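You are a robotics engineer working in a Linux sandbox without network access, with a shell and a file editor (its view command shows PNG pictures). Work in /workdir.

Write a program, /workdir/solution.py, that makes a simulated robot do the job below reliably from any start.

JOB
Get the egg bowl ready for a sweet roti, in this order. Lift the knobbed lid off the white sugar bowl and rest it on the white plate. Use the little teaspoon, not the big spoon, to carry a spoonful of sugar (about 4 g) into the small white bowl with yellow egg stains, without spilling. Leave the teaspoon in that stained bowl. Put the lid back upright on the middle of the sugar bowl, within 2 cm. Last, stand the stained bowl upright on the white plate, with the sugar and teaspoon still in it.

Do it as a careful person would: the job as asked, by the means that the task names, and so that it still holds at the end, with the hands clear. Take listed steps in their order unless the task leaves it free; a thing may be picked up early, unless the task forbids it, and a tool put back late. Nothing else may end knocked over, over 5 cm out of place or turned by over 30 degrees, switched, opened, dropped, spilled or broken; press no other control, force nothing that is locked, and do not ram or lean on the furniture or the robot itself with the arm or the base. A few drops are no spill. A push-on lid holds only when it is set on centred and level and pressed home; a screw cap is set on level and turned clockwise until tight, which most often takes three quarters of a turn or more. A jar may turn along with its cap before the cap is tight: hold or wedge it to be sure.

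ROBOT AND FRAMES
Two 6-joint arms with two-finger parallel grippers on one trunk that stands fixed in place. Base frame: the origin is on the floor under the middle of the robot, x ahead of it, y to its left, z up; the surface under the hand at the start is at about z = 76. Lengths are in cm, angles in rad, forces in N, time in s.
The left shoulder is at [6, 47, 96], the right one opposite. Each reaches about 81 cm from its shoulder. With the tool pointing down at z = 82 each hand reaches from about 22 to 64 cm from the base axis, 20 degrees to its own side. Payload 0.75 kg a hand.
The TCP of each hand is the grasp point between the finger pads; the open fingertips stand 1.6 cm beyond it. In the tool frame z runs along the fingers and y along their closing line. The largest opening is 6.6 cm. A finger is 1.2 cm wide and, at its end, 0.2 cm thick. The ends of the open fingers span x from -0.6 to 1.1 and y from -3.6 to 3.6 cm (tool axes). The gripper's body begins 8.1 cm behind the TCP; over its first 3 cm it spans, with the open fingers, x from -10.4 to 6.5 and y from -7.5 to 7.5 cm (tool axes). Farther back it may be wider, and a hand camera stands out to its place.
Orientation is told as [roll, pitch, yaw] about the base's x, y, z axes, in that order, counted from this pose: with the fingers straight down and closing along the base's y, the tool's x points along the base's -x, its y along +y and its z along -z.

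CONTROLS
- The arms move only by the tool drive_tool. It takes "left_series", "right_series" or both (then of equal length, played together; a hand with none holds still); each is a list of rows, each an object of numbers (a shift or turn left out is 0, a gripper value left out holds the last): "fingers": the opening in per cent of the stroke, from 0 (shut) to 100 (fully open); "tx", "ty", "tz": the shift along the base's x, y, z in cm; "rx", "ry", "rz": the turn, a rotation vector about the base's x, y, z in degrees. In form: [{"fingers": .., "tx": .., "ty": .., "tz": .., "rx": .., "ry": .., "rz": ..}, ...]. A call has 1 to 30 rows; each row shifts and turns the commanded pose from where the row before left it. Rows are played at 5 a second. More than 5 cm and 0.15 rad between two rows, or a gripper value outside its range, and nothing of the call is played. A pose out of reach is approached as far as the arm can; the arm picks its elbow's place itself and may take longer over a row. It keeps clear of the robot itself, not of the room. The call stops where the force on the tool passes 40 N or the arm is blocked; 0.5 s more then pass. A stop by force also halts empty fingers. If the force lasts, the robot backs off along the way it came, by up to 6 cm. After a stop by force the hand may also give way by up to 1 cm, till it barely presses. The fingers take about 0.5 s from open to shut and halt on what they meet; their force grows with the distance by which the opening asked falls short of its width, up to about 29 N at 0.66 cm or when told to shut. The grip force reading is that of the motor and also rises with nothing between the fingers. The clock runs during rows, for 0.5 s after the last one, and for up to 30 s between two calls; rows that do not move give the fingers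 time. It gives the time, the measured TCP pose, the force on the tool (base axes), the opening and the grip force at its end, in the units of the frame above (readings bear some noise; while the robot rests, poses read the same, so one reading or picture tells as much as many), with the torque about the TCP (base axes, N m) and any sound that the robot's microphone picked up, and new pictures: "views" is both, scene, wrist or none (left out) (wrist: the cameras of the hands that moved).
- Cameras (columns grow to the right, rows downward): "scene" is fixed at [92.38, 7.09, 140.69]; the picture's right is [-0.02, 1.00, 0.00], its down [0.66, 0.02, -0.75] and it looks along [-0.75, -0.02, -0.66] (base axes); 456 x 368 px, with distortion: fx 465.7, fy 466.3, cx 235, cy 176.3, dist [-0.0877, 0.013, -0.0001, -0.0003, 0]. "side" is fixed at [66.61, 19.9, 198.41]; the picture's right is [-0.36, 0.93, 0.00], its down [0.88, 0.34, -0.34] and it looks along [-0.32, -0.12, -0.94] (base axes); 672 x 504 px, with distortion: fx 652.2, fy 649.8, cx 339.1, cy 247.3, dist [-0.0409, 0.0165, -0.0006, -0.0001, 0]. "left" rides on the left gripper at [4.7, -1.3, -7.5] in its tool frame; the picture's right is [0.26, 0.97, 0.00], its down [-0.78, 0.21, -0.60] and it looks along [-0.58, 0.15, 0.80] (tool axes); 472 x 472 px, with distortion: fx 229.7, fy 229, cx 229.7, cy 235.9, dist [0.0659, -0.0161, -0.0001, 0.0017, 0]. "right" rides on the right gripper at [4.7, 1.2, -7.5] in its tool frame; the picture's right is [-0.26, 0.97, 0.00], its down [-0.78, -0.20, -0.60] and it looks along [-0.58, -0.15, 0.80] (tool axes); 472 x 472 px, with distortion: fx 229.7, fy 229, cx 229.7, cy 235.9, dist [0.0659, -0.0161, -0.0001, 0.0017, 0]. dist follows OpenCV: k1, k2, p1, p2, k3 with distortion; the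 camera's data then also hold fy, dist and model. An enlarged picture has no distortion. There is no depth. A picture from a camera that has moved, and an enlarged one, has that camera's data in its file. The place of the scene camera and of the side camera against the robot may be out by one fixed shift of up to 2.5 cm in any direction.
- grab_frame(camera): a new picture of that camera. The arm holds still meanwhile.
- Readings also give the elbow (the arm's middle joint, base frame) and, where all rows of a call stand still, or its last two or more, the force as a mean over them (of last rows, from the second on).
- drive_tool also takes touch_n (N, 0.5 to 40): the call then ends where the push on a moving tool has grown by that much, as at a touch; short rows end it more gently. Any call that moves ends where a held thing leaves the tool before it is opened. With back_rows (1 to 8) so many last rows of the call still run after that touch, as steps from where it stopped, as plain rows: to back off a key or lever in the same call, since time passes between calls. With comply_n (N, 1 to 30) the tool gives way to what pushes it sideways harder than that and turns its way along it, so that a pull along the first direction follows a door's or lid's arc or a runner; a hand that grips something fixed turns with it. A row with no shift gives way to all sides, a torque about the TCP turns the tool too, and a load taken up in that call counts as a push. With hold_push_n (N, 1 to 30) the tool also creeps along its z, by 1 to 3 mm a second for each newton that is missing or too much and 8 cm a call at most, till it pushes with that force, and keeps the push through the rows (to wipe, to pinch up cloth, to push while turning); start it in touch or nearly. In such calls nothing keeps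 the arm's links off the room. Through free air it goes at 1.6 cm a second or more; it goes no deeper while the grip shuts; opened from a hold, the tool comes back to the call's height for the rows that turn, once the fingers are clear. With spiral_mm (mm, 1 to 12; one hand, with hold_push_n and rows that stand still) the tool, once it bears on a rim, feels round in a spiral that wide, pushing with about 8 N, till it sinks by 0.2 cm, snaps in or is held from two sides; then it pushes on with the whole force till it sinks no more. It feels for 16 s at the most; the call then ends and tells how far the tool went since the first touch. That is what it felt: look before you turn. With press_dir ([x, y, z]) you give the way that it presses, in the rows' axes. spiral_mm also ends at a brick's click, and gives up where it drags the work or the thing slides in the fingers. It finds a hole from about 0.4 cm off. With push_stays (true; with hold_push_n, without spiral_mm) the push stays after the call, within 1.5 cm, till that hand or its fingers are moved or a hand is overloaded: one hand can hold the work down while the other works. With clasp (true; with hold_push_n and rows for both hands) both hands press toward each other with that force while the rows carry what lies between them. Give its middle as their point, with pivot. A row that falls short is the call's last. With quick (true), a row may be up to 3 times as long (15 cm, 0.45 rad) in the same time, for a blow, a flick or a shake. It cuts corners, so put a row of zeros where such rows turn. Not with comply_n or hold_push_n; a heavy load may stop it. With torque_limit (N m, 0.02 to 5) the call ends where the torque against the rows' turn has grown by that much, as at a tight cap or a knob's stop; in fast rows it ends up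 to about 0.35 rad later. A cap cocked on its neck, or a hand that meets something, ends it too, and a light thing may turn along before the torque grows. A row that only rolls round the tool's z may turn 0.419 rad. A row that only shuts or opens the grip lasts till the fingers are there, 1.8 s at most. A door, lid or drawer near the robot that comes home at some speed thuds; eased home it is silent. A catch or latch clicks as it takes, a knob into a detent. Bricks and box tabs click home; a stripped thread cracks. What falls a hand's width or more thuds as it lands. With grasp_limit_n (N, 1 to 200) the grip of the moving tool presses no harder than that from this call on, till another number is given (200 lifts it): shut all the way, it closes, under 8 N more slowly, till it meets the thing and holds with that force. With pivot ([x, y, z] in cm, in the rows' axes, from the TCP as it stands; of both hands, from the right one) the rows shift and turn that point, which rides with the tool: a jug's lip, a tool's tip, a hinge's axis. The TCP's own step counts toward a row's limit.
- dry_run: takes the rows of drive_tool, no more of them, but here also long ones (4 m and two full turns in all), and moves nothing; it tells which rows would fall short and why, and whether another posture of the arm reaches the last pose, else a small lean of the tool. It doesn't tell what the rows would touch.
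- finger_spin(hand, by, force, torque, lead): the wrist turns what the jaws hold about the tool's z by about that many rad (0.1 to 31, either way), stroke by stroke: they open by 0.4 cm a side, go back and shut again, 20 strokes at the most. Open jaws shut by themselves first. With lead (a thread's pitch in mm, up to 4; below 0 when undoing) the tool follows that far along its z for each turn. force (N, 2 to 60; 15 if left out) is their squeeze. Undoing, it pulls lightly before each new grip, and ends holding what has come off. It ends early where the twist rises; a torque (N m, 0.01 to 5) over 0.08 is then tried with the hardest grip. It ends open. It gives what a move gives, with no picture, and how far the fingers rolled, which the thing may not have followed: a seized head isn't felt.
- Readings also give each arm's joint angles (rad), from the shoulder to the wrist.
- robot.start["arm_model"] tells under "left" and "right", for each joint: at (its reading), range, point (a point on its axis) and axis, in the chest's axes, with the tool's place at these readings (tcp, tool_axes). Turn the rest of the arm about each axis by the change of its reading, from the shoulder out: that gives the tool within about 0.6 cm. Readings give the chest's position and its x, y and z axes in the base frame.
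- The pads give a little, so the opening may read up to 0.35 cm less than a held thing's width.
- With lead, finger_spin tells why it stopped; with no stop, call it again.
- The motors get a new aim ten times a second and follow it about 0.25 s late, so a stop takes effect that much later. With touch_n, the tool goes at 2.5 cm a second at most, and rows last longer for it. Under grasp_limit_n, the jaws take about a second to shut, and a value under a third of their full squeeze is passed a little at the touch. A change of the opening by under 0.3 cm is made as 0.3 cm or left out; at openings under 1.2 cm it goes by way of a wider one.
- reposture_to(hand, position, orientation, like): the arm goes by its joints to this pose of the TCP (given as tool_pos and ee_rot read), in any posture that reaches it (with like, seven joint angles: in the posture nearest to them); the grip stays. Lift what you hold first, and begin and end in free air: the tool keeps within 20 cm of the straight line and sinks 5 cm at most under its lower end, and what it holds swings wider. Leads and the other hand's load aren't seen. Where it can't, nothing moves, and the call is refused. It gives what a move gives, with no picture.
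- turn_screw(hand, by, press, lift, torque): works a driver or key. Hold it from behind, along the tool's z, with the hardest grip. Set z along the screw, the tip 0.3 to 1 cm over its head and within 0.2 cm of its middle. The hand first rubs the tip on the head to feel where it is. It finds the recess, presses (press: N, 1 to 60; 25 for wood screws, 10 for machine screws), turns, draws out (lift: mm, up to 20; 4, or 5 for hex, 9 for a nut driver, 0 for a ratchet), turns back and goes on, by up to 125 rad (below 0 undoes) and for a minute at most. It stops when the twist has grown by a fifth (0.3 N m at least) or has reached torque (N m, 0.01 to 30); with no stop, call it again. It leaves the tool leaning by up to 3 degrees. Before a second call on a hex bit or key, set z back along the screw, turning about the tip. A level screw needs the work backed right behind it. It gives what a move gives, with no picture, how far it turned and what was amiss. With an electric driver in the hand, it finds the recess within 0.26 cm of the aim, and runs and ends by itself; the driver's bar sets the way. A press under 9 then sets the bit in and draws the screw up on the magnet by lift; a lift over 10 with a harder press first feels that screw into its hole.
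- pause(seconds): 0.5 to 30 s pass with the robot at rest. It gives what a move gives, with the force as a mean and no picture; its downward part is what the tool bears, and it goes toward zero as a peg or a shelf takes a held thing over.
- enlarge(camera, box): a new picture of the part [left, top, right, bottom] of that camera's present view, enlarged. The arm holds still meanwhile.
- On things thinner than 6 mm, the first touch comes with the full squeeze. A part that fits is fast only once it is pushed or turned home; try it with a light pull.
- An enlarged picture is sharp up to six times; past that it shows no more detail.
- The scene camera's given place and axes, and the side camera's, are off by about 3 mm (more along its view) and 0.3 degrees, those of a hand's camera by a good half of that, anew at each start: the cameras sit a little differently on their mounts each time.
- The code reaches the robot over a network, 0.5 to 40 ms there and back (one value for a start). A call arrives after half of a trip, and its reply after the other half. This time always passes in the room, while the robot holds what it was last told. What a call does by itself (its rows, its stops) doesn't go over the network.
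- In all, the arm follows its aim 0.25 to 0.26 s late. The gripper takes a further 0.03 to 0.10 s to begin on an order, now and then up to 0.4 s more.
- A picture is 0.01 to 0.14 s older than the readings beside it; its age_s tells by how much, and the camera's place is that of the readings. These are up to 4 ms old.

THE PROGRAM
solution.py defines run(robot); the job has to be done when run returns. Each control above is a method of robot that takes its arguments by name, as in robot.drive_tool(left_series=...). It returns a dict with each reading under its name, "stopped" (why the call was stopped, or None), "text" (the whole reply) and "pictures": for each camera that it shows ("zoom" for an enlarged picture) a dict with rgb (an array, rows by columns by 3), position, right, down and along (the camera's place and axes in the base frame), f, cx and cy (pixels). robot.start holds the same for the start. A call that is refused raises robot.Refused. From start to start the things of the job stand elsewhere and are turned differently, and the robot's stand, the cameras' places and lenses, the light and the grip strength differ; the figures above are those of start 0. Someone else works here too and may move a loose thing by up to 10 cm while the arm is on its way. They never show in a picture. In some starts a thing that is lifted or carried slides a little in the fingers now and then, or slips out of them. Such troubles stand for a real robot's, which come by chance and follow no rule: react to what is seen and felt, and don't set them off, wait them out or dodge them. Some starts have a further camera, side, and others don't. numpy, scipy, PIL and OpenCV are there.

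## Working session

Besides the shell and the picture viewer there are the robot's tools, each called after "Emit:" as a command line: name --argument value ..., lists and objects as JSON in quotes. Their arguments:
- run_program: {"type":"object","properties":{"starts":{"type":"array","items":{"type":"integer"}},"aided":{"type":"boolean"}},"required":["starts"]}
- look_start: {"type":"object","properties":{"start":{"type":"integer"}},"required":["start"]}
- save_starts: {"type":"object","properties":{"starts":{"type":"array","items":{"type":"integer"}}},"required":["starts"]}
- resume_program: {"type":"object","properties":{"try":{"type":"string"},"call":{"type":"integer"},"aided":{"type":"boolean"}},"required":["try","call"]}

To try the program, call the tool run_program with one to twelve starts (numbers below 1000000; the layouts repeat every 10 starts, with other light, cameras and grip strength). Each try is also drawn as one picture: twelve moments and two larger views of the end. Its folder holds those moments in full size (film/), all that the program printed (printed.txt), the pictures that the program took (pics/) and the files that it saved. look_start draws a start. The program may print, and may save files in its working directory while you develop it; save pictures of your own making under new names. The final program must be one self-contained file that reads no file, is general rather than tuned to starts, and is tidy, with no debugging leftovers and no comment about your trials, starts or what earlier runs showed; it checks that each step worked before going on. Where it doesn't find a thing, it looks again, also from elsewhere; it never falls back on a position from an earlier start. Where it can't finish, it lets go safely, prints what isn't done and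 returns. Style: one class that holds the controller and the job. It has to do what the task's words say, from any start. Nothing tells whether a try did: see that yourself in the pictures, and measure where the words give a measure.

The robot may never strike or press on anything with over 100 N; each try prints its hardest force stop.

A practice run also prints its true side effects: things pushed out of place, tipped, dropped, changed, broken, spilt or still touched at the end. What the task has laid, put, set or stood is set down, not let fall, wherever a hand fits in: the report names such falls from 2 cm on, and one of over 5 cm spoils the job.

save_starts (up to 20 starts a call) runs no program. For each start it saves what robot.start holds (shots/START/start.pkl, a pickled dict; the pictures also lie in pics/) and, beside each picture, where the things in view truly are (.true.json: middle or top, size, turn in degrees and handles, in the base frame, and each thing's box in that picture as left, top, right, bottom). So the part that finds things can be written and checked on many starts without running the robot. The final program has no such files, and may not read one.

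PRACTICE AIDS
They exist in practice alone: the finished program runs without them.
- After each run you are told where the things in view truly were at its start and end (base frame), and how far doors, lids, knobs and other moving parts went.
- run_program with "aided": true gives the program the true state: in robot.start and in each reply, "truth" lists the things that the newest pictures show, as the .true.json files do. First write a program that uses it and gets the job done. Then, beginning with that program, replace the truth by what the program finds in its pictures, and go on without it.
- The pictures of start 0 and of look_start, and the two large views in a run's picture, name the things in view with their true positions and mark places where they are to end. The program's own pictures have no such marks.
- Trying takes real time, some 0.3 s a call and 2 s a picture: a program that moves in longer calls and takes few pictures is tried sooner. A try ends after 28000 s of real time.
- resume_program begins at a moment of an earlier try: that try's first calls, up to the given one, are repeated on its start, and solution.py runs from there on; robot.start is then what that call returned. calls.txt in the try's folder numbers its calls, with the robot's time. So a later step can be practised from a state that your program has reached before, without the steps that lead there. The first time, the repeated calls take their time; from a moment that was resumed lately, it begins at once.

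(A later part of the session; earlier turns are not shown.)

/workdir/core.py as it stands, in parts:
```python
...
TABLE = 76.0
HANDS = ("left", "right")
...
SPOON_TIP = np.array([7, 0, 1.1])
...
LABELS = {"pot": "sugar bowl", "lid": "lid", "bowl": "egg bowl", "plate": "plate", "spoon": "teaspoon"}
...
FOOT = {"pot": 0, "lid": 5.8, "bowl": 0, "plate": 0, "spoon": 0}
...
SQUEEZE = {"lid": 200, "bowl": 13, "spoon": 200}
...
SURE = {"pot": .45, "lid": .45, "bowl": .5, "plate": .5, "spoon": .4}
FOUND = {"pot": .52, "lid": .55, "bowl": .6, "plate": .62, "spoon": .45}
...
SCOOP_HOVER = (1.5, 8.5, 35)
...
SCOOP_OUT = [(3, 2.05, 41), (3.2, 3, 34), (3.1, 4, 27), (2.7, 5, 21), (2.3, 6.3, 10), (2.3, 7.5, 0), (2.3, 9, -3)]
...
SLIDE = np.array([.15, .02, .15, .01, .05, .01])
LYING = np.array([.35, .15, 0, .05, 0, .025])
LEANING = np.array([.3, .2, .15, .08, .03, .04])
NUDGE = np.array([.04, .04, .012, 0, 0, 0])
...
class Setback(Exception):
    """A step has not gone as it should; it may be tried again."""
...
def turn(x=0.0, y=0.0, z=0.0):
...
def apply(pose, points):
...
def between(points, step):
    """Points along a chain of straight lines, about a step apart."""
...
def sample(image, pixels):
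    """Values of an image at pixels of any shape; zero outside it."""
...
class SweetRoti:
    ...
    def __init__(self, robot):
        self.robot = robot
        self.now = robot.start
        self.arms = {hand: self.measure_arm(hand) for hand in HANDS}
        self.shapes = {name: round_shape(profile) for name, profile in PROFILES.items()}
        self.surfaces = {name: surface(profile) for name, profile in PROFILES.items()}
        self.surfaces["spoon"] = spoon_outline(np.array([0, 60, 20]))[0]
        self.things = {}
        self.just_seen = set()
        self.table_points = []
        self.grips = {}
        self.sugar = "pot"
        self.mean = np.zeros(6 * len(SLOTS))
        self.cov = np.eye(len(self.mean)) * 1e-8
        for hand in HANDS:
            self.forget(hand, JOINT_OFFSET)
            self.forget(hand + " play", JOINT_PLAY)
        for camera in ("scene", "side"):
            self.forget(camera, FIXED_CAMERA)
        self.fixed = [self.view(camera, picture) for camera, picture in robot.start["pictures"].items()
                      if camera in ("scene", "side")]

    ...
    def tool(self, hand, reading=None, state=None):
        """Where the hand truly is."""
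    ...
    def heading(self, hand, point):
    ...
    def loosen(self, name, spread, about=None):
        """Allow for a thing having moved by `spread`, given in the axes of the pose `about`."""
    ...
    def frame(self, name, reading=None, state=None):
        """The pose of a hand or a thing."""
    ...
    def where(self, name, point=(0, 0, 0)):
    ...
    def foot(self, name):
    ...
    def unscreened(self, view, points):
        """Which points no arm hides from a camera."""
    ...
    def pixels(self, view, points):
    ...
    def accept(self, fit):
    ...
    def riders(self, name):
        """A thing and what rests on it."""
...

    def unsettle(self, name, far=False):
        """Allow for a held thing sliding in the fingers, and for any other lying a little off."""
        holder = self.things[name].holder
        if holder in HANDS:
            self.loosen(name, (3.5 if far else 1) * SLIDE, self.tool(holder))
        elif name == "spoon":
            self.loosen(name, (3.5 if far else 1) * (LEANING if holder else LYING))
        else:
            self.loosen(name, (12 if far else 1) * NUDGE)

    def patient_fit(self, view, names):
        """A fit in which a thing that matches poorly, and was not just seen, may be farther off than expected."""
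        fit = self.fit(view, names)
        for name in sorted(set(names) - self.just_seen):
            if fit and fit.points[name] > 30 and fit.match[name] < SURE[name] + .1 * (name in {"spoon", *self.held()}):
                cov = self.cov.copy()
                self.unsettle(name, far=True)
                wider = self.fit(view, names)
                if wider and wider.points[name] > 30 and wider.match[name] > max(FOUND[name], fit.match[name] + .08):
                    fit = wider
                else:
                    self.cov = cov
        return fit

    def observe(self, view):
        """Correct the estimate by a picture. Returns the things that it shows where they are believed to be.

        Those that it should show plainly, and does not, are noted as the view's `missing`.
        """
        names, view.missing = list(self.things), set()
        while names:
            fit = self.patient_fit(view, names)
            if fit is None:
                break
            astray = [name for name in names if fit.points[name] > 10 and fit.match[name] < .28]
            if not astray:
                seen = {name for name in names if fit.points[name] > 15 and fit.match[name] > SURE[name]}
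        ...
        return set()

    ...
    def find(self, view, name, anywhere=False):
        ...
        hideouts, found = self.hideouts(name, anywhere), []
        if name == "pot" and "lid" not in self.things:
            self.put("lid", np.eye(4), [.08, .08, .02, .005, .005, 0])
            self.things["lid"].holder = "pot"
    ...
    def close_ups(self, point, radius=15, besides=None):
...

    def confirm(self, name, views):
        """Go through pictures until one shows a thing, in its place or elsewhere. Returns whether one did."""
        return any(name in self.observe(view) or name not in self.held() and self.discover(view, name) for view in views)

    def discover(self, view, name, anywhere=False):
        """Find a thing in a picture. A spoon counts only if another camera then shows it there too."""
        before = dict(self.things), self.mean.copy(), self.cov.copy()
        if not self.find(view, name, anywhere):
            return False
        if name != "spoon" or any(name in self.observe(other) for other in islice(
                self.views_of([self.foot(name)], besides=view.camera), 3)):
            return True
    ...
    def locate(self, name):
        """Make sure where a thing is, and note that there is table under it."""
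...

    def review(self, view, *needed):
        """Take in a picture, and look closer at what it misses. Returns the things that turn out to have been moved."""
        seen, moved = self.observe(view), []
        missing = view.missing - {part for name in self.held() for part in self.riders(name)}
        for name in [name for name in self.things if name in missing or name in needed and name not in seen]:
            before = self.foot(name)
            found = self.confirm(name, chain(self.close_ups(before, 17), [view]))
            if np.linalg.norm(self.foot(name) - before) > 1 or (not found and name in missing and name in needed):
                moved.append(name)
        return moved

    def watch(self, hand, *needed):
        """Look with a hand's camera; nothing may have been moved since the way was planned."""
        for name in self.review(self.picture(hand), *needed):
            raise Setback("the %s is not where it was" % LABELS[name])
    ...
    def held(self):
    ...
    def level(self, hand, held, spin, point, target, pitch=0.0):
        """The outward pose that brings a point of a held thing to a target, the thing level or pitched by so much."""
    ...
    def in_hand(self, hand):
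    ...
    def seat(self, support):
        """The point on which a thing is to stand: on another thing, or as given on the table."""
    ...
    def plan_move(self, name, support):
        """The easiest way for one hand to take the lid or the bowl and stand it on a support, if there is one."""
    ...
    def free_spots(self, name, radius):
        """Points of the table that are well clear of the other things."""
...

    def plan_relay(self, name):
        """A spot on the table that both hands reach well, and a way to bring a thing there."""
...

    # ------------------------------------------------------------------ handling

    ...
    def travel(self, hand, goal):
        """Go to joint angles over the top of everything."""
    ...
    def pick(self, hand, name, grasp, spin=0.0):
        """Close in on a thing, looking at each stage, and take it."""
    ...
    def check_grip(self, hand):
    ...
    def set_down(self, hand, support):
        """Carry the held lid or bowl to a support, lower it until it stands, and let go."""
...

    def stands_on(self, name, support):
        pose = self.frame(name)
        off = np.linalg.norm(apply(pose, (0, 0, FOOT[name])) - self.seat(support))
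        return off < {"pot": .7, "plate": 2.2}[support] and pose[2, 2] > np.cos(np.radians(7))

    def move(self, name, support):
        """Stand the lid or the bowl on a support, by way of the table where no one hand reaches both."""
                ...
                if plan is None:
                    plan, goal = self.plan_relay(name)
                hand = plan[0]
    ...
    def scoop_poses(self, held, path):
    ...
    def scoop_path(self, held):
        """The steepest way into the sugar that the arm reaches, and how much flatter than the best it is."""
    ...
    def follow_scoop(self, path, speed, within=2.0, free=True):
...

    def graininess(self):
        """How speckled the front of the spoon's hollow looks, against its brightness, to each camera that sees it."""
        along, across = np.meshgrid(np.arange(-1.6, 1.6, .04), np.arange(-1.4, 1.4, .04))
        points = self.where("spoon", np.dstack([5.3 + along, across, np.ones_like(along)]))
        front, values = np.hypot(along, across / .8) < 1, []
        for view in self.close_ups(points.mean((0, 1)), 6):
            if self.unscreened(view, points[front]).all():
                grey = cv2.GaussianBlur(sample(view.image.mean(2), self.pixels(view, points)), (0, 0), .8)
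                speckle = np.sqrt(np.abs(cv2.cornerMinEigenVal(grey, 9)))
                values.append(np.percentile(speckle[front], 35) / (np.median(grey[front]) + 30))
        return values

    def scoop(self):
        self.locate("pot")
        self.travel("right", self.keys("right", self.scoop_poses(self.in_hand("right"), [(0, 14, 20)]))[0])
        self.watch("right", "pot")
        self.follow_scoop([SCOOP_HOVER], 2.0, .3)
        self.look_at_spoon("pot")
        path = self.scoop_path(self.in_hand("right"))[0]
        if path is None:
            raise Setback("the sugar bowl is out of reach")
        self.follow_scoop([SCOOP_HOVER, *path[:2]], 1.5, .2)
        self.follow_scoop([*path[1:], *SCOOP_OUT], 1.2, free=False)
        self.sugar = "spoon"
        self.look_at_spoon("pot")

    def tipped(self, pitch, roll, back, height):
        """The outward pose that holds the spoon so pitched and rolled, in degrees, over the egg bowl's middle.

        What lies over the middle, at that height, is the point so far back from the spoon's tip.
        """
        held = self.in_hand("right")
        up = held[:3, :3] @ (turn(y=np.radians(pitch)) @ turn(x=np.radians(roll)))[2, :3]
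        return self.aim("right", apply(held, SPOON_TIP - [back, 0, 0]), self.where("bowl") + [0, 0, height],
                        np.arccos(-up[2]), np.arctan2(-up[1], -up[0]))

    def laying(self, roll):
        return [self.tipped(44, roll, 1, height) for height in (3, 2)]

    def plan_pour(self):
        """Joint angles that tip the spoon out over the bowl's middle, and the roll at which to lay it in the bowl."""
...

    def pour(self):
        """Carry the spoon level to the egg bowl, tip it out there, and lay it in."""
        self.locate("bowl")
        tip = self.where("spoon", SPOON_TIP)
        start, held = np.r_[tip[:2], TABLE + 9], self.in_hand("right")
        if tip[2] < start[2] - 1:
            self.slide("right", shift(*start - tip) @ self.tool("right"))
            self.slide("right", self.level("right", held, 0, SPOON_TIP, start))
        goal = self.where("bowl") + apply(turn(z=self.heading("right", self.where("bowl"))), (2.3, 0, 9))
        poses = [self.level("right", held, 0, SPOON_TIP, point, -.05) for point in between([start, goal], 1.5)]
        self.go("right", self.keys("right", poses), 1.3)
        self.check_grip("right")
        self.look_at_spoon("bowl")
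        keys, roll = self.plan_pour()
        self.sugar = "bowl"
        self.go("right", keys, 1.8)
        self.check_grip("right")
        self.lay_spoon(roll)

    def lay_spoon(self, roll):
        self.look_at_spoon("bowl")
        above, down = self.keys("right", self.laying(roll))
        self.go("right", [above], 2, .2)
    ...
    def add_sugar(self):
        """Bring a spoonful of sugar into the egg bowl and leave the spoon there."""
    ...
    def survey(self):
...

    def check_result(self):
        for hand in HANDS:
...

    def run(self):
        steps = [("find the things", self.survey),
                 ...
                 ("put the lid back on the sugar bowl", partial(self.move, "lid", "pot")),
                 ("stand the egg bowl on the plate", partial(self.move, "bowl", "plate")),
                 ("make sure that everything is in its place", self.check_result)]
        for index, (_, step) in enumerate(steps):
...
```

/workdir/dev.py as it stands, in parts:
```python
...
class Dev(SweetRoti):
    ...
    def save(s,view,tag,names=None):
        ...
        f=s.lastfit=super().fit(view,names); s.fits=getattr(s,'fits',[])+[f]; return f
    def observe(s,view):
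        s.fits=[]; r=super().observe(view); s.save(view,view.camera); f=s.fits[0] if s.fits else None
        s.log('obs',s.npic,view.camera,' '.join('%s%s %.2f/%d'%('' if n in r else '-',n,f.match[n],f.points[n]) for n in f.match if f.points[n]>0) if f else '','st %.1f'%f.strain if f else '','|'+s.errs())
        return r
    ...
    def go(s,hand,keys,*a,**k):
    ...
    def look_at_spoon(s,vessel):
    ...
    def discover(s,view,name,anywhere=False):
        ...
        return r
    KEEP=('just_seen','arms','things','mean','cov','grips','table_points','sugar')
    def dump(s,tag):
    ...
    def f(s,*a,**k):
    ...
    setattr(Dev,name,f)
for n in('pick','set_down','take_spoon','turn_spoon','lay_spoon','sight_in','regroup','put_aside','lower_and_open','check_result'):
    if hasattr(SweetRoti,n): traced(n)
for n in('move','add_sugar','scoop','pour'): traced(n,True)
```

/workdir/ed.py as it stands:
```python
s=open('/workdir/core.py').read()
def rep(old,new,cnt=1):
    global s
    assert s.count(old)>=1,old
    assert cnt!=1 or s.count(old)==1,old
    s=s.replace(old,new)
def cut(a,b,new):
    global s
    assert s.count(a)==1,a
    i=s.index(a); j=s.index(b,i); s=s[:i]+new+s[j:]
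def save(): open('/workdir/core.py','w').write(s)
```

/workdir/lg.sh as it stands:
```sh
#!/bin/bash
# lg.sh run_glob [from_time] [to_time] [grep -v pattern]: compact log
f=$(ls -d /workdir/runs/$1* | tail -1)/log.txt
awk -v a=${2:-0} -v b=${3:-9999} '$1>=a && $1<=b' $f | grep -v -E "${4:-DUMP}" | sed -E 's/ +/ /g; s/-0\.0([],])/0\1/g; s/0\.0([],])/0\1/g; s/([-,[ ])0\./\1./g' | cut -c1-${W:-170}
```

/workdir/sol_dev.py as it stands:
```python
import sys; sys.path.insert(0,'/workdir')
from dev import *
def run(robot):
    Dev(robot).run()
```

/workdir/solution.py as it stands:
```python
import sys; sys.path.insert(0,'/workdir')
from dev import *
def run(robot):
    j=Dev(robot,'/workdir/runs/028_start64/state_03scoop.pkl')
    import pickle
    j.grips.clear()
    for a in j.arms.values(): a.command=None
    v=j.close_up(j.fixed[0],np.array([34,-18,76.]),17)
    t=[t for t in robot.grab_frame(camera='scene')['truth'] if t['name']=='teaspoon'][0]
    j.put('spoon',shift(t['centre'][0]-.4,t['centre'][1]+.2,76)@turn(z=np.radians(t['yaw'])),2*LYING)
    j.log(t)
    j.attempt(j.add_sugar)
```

```bash
cd /workdir && grep -E "obs|grip|>|GRAIN|SETB" runs/033_start64/log.txt | sed -E 's/ +/ /g; s/^ ?([0-9.]+) obs [0-9]+ (\w+).*(spoon [0-9./]+).*\|.*(spoon\[[^]]*\][t0-9/]*)[^r]*( r-?[0-9]+)?( IN.*)?.*/\1 \2 \3 \4\5\6/' | cut -c1-120
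```

```text
106.1 scene spoon 0.47/143 spoon[-0.3,0.1,-0.0]t5/18
 106.1 > add_sugar
106.1 scene spoon 0.45/147 spoon[-0.2,0.1,-0.0]t8/18
 106.1 > take_spoon
106.1 scene spoon 0.48/147 spoon[-0.2,0.1,-0.0]t9/18
 106.1 > pick right spoon [-2.8,0.73]
 106.1 > sight_in right
110.8 right spoon 0.60/125 spoon[-0.3,0.4,-0.0]t8/18
 112.5 grip r 2.0 1.99
 116.7 obs 5 right bowl 0.70/31 lid 0.63/34 -pot 0.53/3 -plate 0.39/34 st 0.7 | lid[-0.4,0.3,0.1] plate[-0.5,0.3,-0.0] s
116.7 scene spoon 0.61/147 spoon[-0.4,0.3,-0.0]t8/18
 119.2 obs 7 right bowl 0.96/16 -lid 0.71/1 -plate 0.97/12 st 0.2 | lid[-0.4,0.3,0.1] plate[-0.5,0.3,-0.0] spoon[-0.4,0.
119.2 scene spoon 0.53/118 spoon[-0.4,0.3,-0.0]t10/18
 129.8 grip r 0 0.63
 132.9 > scoop
132.9 scene spoon 0.67/104 spoon[-0.5,0.4,0.1]t12/17
 138.7 obs 10 right pot 0.59/126 -plate 0.96/5 st 0.9 | lid[-0.4,0.3,0.1] plate[-0.6,0.3,-0.0] spoon[-0.5,0.2,0.0]t20/21
 142.3 obs 11 right pot 0.55/45 st 0.4 | lid[-0.5,0.3,0.1] plate[-0.6,0.3,-0.0] spoon[-0.5,0.2,-0.0]t35/36 pot[-0.5,0.2,
142.3 scene spoon 0.81/94 spoon[-0.5,0.2,-0.0]t35/36
142.3 side spoon 0.58/51 spoon[-0.5,0.2,-0.0]t35/36
 142.3 GRAIN pot pot [0.01,0.013] ['scene', 'side']
 163.6 obs 14 right -bowl 0.50/12 -lid 0.68/10 pot 0.66/53 -plate 0.14/27 st 0.7 | lid[-0.5,0.3,0.1] plate[-0.6,0.3,-0.0
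163.6 scene spoon 0.70/107 spoon[-0.5,0.1,0.1]t3/6
163.6 side spoon 0.37/95 spoon[-0.5,0.1,0.1]t3/6
 163.6 GRAIN pot spoon [0.117,0.123] ['scene', 'side']
 163.6 > pour
163.6 scene spoon 0.62/56 spoon[-0.5,0.1,0.1]t3/6
 170.8 obs 18 right bowl 0.68/88 pot 0.76/43 plate 0.39/31 st 1.5 | lid[-0.7,0.5,0.1] plate[-0.8,0.5,0.0] spoon[-0.5,0.3
170.8 scene spoon 0.57/102 spoon[-0.5,0.3,0.0]t3/5
170.8 side spoon 0.55/95 spoon[-0.4,0.2,-0.0]t3/5
 170.8 GRAIN bowl spoon [0.126,0.134] ['scene', 'side']
 180.4 > lay_spoon -30
 180.4 obs 21 right bowl 0.63/35 -pot 0.07/3 -plate 0.82/13 st 1.2 | lid[-0.6,0.2,0.2] plate[-0.7,0.2,0.1] spoon[-1.1,0.
180.4 scene spoon 0.57/150 spoon[-0.6,0.2,-0.1]t83/80
180.4 side spoon 0.48/149 spoon[-0.6,0.2,-0.1]t83/80
 180.4 GRAIN bowl bowl [0.009,0.013] ['scene', 'side']
 188.7 grip r 1.9 1.93
 192.9 grip r 6.6 6.59
192.9 right spoon 0.59/151 spoon[-0.7,0.2,0.2]t38/38
192.9 scene spoon 0.61/137 spoon[-0.6,0.3,-0.1]t37/38
```

```bash
cd /workdir && W=190 ./lg.sh 028_start43 235 345 "DUMP| go |grip" | sed -E 's/\|.*(pot\[[^]]*\]).*/| \1/' | cut -c1-150 | head -50
```

```text
 235.9 obs 59 left lid .63/90 pot .53/65 -spoon .66/10 st 2.5 | pot[1.0,-.4,0]
 237.7 obs 60 left lid .64/92 pot .61/65 -spoon .62/12 st .6 | pot[.9,-.4,0]
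 247.6 obs 61 left -bowl .67/5 lid .78/66 -pot .81/11 spoon .54/35 st .9 | pot[.9,-.4,0]
 247.6 obs 62 scene bowl .74/140 lid .74/96 pot .62/73 -plate 1.00/12 spoon .63/122 st 2.6 | pot[.9,-.4,0]
 247.6 obs 63 scene bowl .73/140 lid .74/95 pot .65/72 spoon .68/122 st .6 | pot[.9,-.4,0]
 247.6 obs 64 scene bowl .68/140 lid .58/95 -pot .39/72 plate .96/78 spoon .69/122 st .6 | pot[.9,-.4,0]
 247.6 > move bowl plate
 247.6 obs 65 scene bowl .74/81 -pot .05/7 plate .92/75 spoon .62/18 st .5 | pot[.9,-.4,0]
 247.6 obs 66 scene bowl .70/138 lid .73/95 pot .58/72 plate .99/33 spoon .64/123 st .5 | pot[.9,-.4,0]
 247.6 > pick left bowl [.31,1.57,0] 1.5707963267948966
 247.6 > sight_in left
 252.8 obs 67 left bowl .91/71 -plate .46/9 spoon .58/140 st 1.9 | pot[.9,-.4,0]
 256.1 obs 68 left bowl .85/40 spoon .67/97 st .9 | pot[.9,-.4,0]
 257.7 obs 69 left bowl .86/28 -plate .07/4 spoon .71/85 st .6 | pot[.9,-.4,0]
 261.8 > set_down left plate
 273.7 obs 70 left bowl .56/31 -plate .98/13 spoon .79/83 st 3.3 | pot[.9,-.4,0]
 273.7 obs 71 scene bowl .90/111 pot .49/27 plate .92/51 spoon .61/141 st 2.2 | pot[.9,-.4,0]
 276.4 obs 72 left bowl .74/26 -plate .92/12 spoon .79/87 st .9 | pot[.9,-.4,0]
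 276.4 obs 73 scene bowl .93/118 pot .48/27 plate .94/50 spoon .62/143 st .8 | pot[.9,-.4,0]
 285.6 obs 74 left bowl .84/87 plate .89/32 spoon .69/137 st .9 | pot[.9,-.4,0]
 285.6 obs 75 scene bowl .93/128 pot .49/27 plate .91/53 spoon .64/144 st 1.2 | pot[.9,-.4,0]
 285.6 obs 76 scene bowl .95/128 pot .34/33 plate .89/53 spoon .64/146 st .4 | pot[1.4,.3,-.1]
 285.6 obs 77 scene bowl .94/128 -lid .35/97 -pot .33/97 plate .93/53 spoon .57/144 st 1.1 | pot[1.3,.3,-.1]
 285.6 > check_result
 290.8 obs 78 scene bowl .95/127 pot .50/34 plate .90/53 spoon .65/148 st .5 | pot[1.4,.3,-.1]
 290.8 obs 79 scene -bowl .95/11 lid .30/96 -pot .36/97 spoon .73/27 st .6 | pot[1.4,.4,0]
 290.8 obs 80 scene bowl .84/22 lid .69/121 -pot .35/118 -plate .86/3 spoon .72/83 st .4 | pot[1.4,.4,0]
 290.8 FIND 81 scene pot False .34/1.0 .34/1.0 .37/1.0 .34/0.7 
 290.8 obs 82 side lid .80/98 -pot .23/131 st 1.1 | pot[1.4,.3,0]
 290.8 FIND 83 side pot False .28/1.0 .67/1.0 .23/1.0 .17/1.0 
 297.8 obs 84 right lid .75/99 -pot .31/85 st 1.3 | pot[1.4,.4,0]
 297.8 FIND 85 right pot True .31/1.0 .28/1.0 .13/0.7 .28/1.0 [44.3,-14.6,76.0] None
 297.8 obs 86 scene bowl .95/127 -pot .32/29 plate .95/55 spoon .66/146 st .6 | pot[1.3,.4,0]
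 297.8 obs 87 scene bowl .96/127 lid .61/92 -pot .40/117 plate .97/55 spoon .62/146 st .7 | pot[1.4,.4,0]
 297.8 > move lid pot
 297.8 obs 88 scene bowl .89/22 lid .70/121 -pot .39/117 -plate .90/3 spoon .71/83 st .8 | pot[1.4,.4,0]
 297.8 FIND 89 scene pot True .38/1.0 .32/1.0 .35/1.0 .38/0.7 [44.3,-14.5,76.0] None
 297.8 obs 90 scene -bowl .95/10 lid .70/121 -pot .37/117 -spoon .35/20 st .5 | pot[1.3,.5,0]
 297.8 > pick right lid [.38] .0
 297.8 > sight_in right
 303.4 obs 91 right -bowl .65/8 lid .76/90 -pot .14/59 plate .99/22 st 1.2 | pot[1.3,.5,0]
 303.4 obs 92 scene bowl .89/22 lid .69/120 -pot .36/117 -plate .89/3 spoon .72/82 st .7 | pot[1.3,.5,.1]
 303.4 FIND 93 scene pot True .37/1.0 .31/1.0 .35/1.0 .27/0.7 [44.3,-14.6,76.0] None
 308.7 obs 94 right lid .79/97 -pot .19/66 st .8 | pot[1.3,.4,0]
 308.7 obs 95 scene bowl .87/22 lid .67/119 -pot .37/116 -plate .87/3 spoon .69/82 st .9 | pot[1.3,.5,0]
 308.7 FIND 96 scene pot True .38/1.0 .32/1.0 .36/1.0 .25/0.8 [44.3,-14.5,76.0] None
 314.1 obs 97 right lid .81/89 -pot .20/63 st .9 | pot[1.3,.4,0]
 314.1 obs 98 scene bowl .87/22 lid .64/109 -pot .36/116 -plate .88/3 spoon .71/82 st .6 | pot[1.3,.4,0]
 314.1 FIND 99 scene pot False .37/1.0 .35/1.0 .34/1.0 .16/1.0 
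 314.1 obs 100 side -lid .56/30 pot .14/123 st .7 | pot[.9,-.3,.1]
```

```bash
cd /workdir && grep -E "obs (5[6-9]|6[0-6]|7[5-9]|80|10[0-9]|11[0-9]) " runs/028_start43/log.txt | sed -E 's/ +/ /g; s/ (bowl|plate|spoon)\[[^]]*\][t0-9/]*//g; s/ -?(bowl|plate|spoon) [0-9./]+//g; s/0\./\./g' | cut -c1-130; python3 mont.py /tmp/m.png 3 450 runs/028_start43/o066_scene.jpg runs/028_start43/o077_scene.jpg runs/028_start43/o080_scene.jpg
```

```text
 208.4 obs 56 left lid .76/51 pot .68/48 st 1.1 | lid[1.0,-.3,-.0] pot[.9,-.3,.0]
 212.9 obs 57 left lid .68/111 -pot .50/12 st 1.1 | lid[1.0,-.3,-.0] pot[.9,-.3,.0]
 215.8 obs 58 left lid .53/115 st 1.3 | lid[1.0,-.3,-.0] pot[.9,-.3,.0]
 235.9 obs 59 left lid .63/90 pot .53/65 st 2.5 | lid[.9,-.4,-.1]t1/1 pot[1.0,-.4,.0]
 237.7 obs 60 left lid .64/92 pot .61/65 st .6 | lid[.9,-.3,-.1] pot[.9,-.4,.0]
 247.6 obs 61 left lid .78/66 -pot .81/11 st .9 | lid[.8,-.4,-.0] pot[.9,-.4,.0]
 247.6 obs 62 scene lid .74/96 pot .62/73 st 2.6 | lid[.9,-.5,-.0] pot[.9,-.4,.0]
 247.6 obs 63 scene lid .74/95 pot .65/72 st .6 | lid[.9,-.5,-.0] pot[.9,-.4,.0]
 247.6 obs 64 scene lid .58/95 -pot .39/72 st .6 | lid[.9,-.5,-.0] pot[.9,-.4,.0]
 247.6 obs 65 scene -pot .05/7 st .5 | lid[.9,-.5,-.0] pot[.9,-.4,.0]
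 247.6 obs 66 scene lid .73/95 pot .58/72 st .5 | lid[.9,-.5,-.0] pot[.9,-.4,.0]
 285.6 obs 75 scene pot .49/27 st 1.2 | lid[.8,-.5,-.0] pot[.9,-.4,.0]
 285.6 obs 76 scene pot .34/33 st .4 | lid[1.4,.3,-.1] pot[1.4,.3,-.1]
 285.6 obs 77 scene -lid .35/97 -pot .33/97 st 1.1 | lid[1.3,.3,-.1] pot[1.3,.3,-.1]
 29.8 obs 78 scene pot .50/34 st .5 | lid[1.3,.3,-.1] pot[1.4,.3,-.1]
 29.8 obs 79 scene lid .30/96 -pot .36/97 st .6 | lid[.9,-.3,.1] pot[1.4,.4,-.0]
 29.8 obs 80 scene lid .69/121 -pot .35/118 st .4 | lid[.9,-.3,.1] pot[1.4,.4,-.0]
 314.1 obs 100 side -lid .56/30 pot .14/123 st .7 | lid[.4,-1.1,.1] pot[.9,-.3,.1]
 331.8 obs 101 scene lid .32/120 -pot .35/116 st 1.7 | lid[.8,-.7,-.1] pot[.6,-.4,-.0]
 331.8 obs 102 scene pot .13/33 st .7 | lid[1.2,.1,-.2] pot[1.1,.4,-.2]
 331.8 obs 103 scene -lid .31/100 -pot .36/107 st .6 | lid[1.2,.0,-.3] pot[1.1,.4,-.2]
 331.8 obs 105 scene lid .73/124 -pot .36/118 st .5 | lid[.8,-.6,-.1] pot[1.1,.5,-.2]
 331.8 obs 107 scene pot .86/30 st .4 | lid[.9,-.1,.1] pot[1.2,.9,.0]
 331.8 obs 108 scene lid .73/99 -pot .40/118 st .6 | lid[.9,-.1,.2] pot[1.2,.9,.0]
 331.8 obs 109 scene lid .74/125 -pot .40/119 st .5 | lid[.9,-.1,.2] pot[1.2,.9,.0]
 331.8 obs 111 scene lid .73/124 -pot .41/119 st .7 | lid[.9,-.0,.2] pot[1.2,1.0,.0]
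 338.9 obs 112 right lid .75/86 -pot .20/50 st 3.4 | lid[.9,-.2,.1] pot[1.2,1.0,.0]
 338.9 obs 113 scene lid .74/124 -pot .42/119 st .9 | lid[.9,-.2,.1] pot[1.2,1.0,.0]
 344.0 obs 115 right lid .80/95 -pot .24/76 st .4 | lid[.8,-.3,.1] pot[1.2,.9,.0]
 344.0 obs 116 scene lid .73/123 -pot .42/118 st .8 | lid[.9,-.3,.1] pot[1.2,.9,.0]
 347.4 obs 118 right lid .84/87 -pot .28/69 st .7 | lid[.8,-.2,.1] pot[1.2,1.0,.0]
 347.4 obs 119 scene lid .72/114 -pot .41/120 st .5 | lid[.9,-.2,.1] pot[1.2,1.0,.0]
```

View /tmp/m.png

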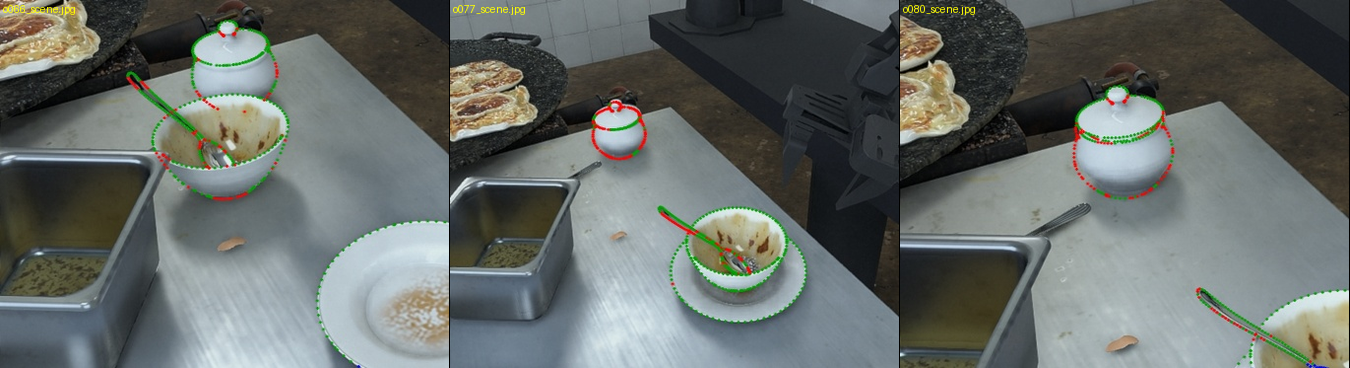

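```bash
cd /workdir && python3 - <<'E'
from ed import *
cut('''    def unsettle(self, name, far=False):''','''    def observe(self, view):''','''    def unsettle(self, name, far=False):
        """Allow for a held thing sliding in the fingers, and for any other lying a little off."""
        for part in self.riders(name) if far else [name]:
            holder = self.things[part].holder
            if holder in HANDS:
                self.loosen(part, (3.5 if far else 1) * SLIDE, self.tool(holder))
            elif part == "spoon":
                self.loosen(part, (3.5 if far else 1) * (LEANING if holder else LYING))
            else:
                self.loosen(part, (12 if far else 1) * NUDGE)

    def patient_fit(self, view, names):
        """A fit in which a thing that matches poorly, and was not just seen, may be farther off than expected."""
        fit = self.fit(view, names)
        for name in sorted(set(names) - self.just_seen):
            restless = name in {"spoon", *self.held()}
            enough = 30 if restless else 55
            if fit and fit.points[name] > enough and fit.match[name] < SURE[name] + .1 * restless:
                cov = self.cov.copy()
                self.unsettle(name, far=True)
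                wider = self.fit(view, names)
                if wider and wider.points[name] > enough and wider.match[name] > max(FOUND[name], fit.match[name] + .08):
                    fit = wider
                else:
                    self.cov = cov
        return fit

''')
rep('''        if name == "pot" and "lid" not in self.things:
''','''        for rider in self.riders(name)[1:]:
            self.unsettle(rider, far=True)
        if name == "pot" and "lid" not in self.things:
''')
cut('''    def confirm(self, name, views):''','''    def discover(self''','''    def confirm(self, name, views):
        """Go through pictures until one shows a thing, in its place or elsewhere. Returns whether one did."""
        for view in views:
            if name in self.observe(view):
                return True
            in_sight = self.unscreened(view, self.where(name, self.surfaces[name][::7])).mean() > .6
            if in_sight and name not in self.held() and self.discover(view, name):
                return True
        return False

''')
cut('''    def review(self, view, *needed):''','''    def watch(self''','''    def review(self, view, *needed):
        """Take in a picture, and look closer at what it misses. Returns the things that are not where they were."""
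        carried = {part for name in self.held() for part in self.riders(name)}
        before = {name: self.foot(name) for name in self.things if name not in carried}
        seen, gone = self.observe(view), []
        for name in [name for name in before if name in view.missing or name in needed and name not in seen]:
            lacking = name in view.missing and name in needed
            if not self.confirm(name, chain(self.close_ups(before[name], 17), [view])) and lacking:
                gone.append(name)
        shifts = np.array([self.foot(name) - foot for name, foot in before.items()])
        apart = np.linalg.norm(shifts - np.median(shifts, axis=0), axis=1)
        return gone + [name for name, distance in zip(before, apart) if distance > 1.2]

''')
cut('''    def plan_relay(self, name):''','''    # ------------------------------------------------------------------ handling''','''    def plan_shift(self, name, *points):
        """A free spot of the table, as near as may be to all these points, and a way to bring a thing there."""
        spots = sorted(self.free_spots(name, {"lid": 5, "bowl": 7}[name]),
                       key=lambda spot: np.linalg.norm(spot - points, axis=1).max())
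        for spot in spots[:12]:
            plan = self.plan_move(name, spot)
            if plan:
                return plan, spot
        raise Setback("the %s is out of reach" % LABELS[name])

''')
rep("plan, goal = self.plan_relay(name)","plan, goal = self.plan_shift(name, *(arm.shoulder for arm in self.arms.values()))")
rep('''    def stands_on(self, name, support):
        pose = self.frame(name)
        off = np.linalg.norm(apply(pose, (0, 0, FOOT[name])) - self.seat(support))
        return off < {"pot": .7, "plate": 2.2}[support] and pose[2, 2] > np.cos(np.radians(7))
''','''    def stands_on(self, name, support, slack=1):
        off = np.linalg.norm(self.foot(name) - self.seat(support))
        return off < slack * {"pot": .7, "plate": 2.2}[support] and self.frame(name)[2, 2] > np.cos(slack * .12)
''')
cut('''    def graininess(self):''','''    def tipped(self''','''    def graininess(self):
        """How speckled the front of the spoon's hollow looks, against its brightness, to each camera that sees it."""
        along, across = np.meshgrid(np.arange(-1.6, 1.6, .04), np.arange(-1.4, 1.4, .04))
        points = self.where("spoon", np.dstack([5.3 + along, across, np.ones_like(along)]))
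        front, values = np.hypot(along, across / .8) < 1, []
        for view in self.close_ups(points.mean((0, 1)), 6):
            if self.unscreened(view, points[front]).all():
                grey = cv2.GaussianBlur(sample(view.image.mean(2), self.pixels(view, points)), (0, 0), .8)
                speckle = np.sqrt(np.abs(cv2.cornerMinEigenVal(grey, 9)))
                values.append(np.percentile(speckle[front], 35) / (np.median(grey[front]) + 30))
        return values

    def check_load(self):
        """Scoop again if the spoon looks bare; after two such looks, the look is doubted rather than the scoop."""
        if self.bare_looks < 2 and max(self.graininess(), default=1) < .035:
            self.bare_looks += 1
            self.sugar = "pot"
            raise Setback("there is no sugar on the teaspoon")

    def scoop(self):
        self.locate("pot")
        self.travel("right", self.keys("right", self.scoop_poses(self.in_hand("right"), [(0, 14, 20)]))[0])
        self.watch("right", "pot")
        self.follow_scoop([SCOOP_HOVER], 2.0, .3)
        self.look_at_spoon("pot")
        if abs(self.in_hand("right")[1, 2]) > .25:
            self.grips["right"].for_scooping = False
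            raise Setback("the teaspoon sits askew in the fingers")
        path = self.scoop_path(self.in_hand("right"))[0]
        if path is None:
            raise Setback("the sugar bowl is out of reach")
        self.follow_scoop([SCOOP_HOVER, *path[:2]], 1.5, .2)
        self.follow_scoop([*path[1:], *SCOOP_OUT], 1.2, free=False)
        self.sugar = "spoon"
        self.look_at_spoon("pot")
        self.check_load()

''')
cut('''    def pour(self):''','''    def lay_spoon(self''','''    def pour(self):
        """Carry the spoon level to the egg bowl, tip it out there, and lay it in."""
        self.locate("bowl")
        self.pouring_place, held = self.where("bowl"), self.in_hand("right")
        start = np.r_[self.where("spoon", SPOON_TIP)[:2], TABLE + 9]
        goal = self.pouring_place + apply(turn(z=self.heading("right", self.pouring_place)), (2.3, 0, 9))
        poses = [self.level("right", held, 0, SPOON_TIP, point, -.05) for point in between([start, goal], 1.5)]
        if self.sugar == "spoon":
            self.go("right", self.keys("right", poses), 1.3)
        else:
            self.travel("right", self.keys("right", poses[-1:])[0])
        self.check_grip("right")
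        self.look_at_spoon("bowl")
        if self.sugar == "spoon":
            self.check_load()
        keys, roll = self.plan_pour()
        self.sugar = "bowl"
        self.go("right", keys, 1.8)
        self.check_grip("right")
        self.lay_spoon(roll)

''')
rep('''        self.sugar = "pot"
        self.mean = np.zeros''','''        self.sugar = "pot"
        self.bare_looks = 0
        self.pouring_place = None
        self.mean = np.zeros''')
cut('''    def check_result(self):''','''    def run(self):''','''    def take_back_bowl(self):
        """Stand the egg bowl on the table again, where the right hand reaches into it."""
        hand = self.things["bowl"].holder
        if hand in HANDS:
            self.set_down(hand, "plate")
        self.locate("bowl")
        (hand, *grasp), spot = self.plan_shift("bowl", self.pouring_place)
        self.pick(hand, "bowl", *grasp)
        self.set_down(hand, spot)

    def serve(self):
        """Stand the egg bowl on the plate. Should the teaspoon leave it on the way, put that back and try again."""
        for _ in range(3):
            if self.things["spoon"].holder != "bowl":
                if self.things["bowl"].holder:
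                    self.take_back_bowl()
                self.add_sugar()
            self.move("bowl", "plate")
            self.locate("spoon")
            if self.things["spoon"].holder == "bowl":
                return
        raise Setback("the teaspoon does not stay in the egg bowl")

    def check_result(self):
        if not self.grips:
            self.survey()
            self.locate("lid")
        if not self.stands_on("lid", "pot", slack=2):
            self.move("lid", "pot")
        self.serve()

''')
rep('''partial(self.move, "bowl", "plate")),
                 ("make sure''','''self.serve),
                 ("make sure''')
save()
d=open('dev.py').read()
d=d.replace("'table_points','sugar')","'table_points','sugar','pouring_place')").replace("'check_result'):","'check_result','take_back_bowl'):").replace("('move','add_sugar','scoop','pour')","('move','add_sugar','scoop','pour','serve')")
d=d.replace("f=s.fits[0] if s.fits else None","f=s.taken or (s.fits[0] if s.fits else None)").replace("s.fits=[]; r=super().observe(view)","s.fits=[]; s.taken=None; r=super().observe(view)").replace("'st %.1f'%f.strain if f else ''","'st %.1f n%d'%(f.strain,len(s.fits)) if f else ''")
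d=d.replace("    def observe(s,view):","    def accept(s,f): s.taken=f; super().accept(f)\n    def observe(s,view):")
open('dev.py','w').write(d)
E
cp sol_dev.py solution.py; python3 -c "import dev"
```

```text
(no output)
```

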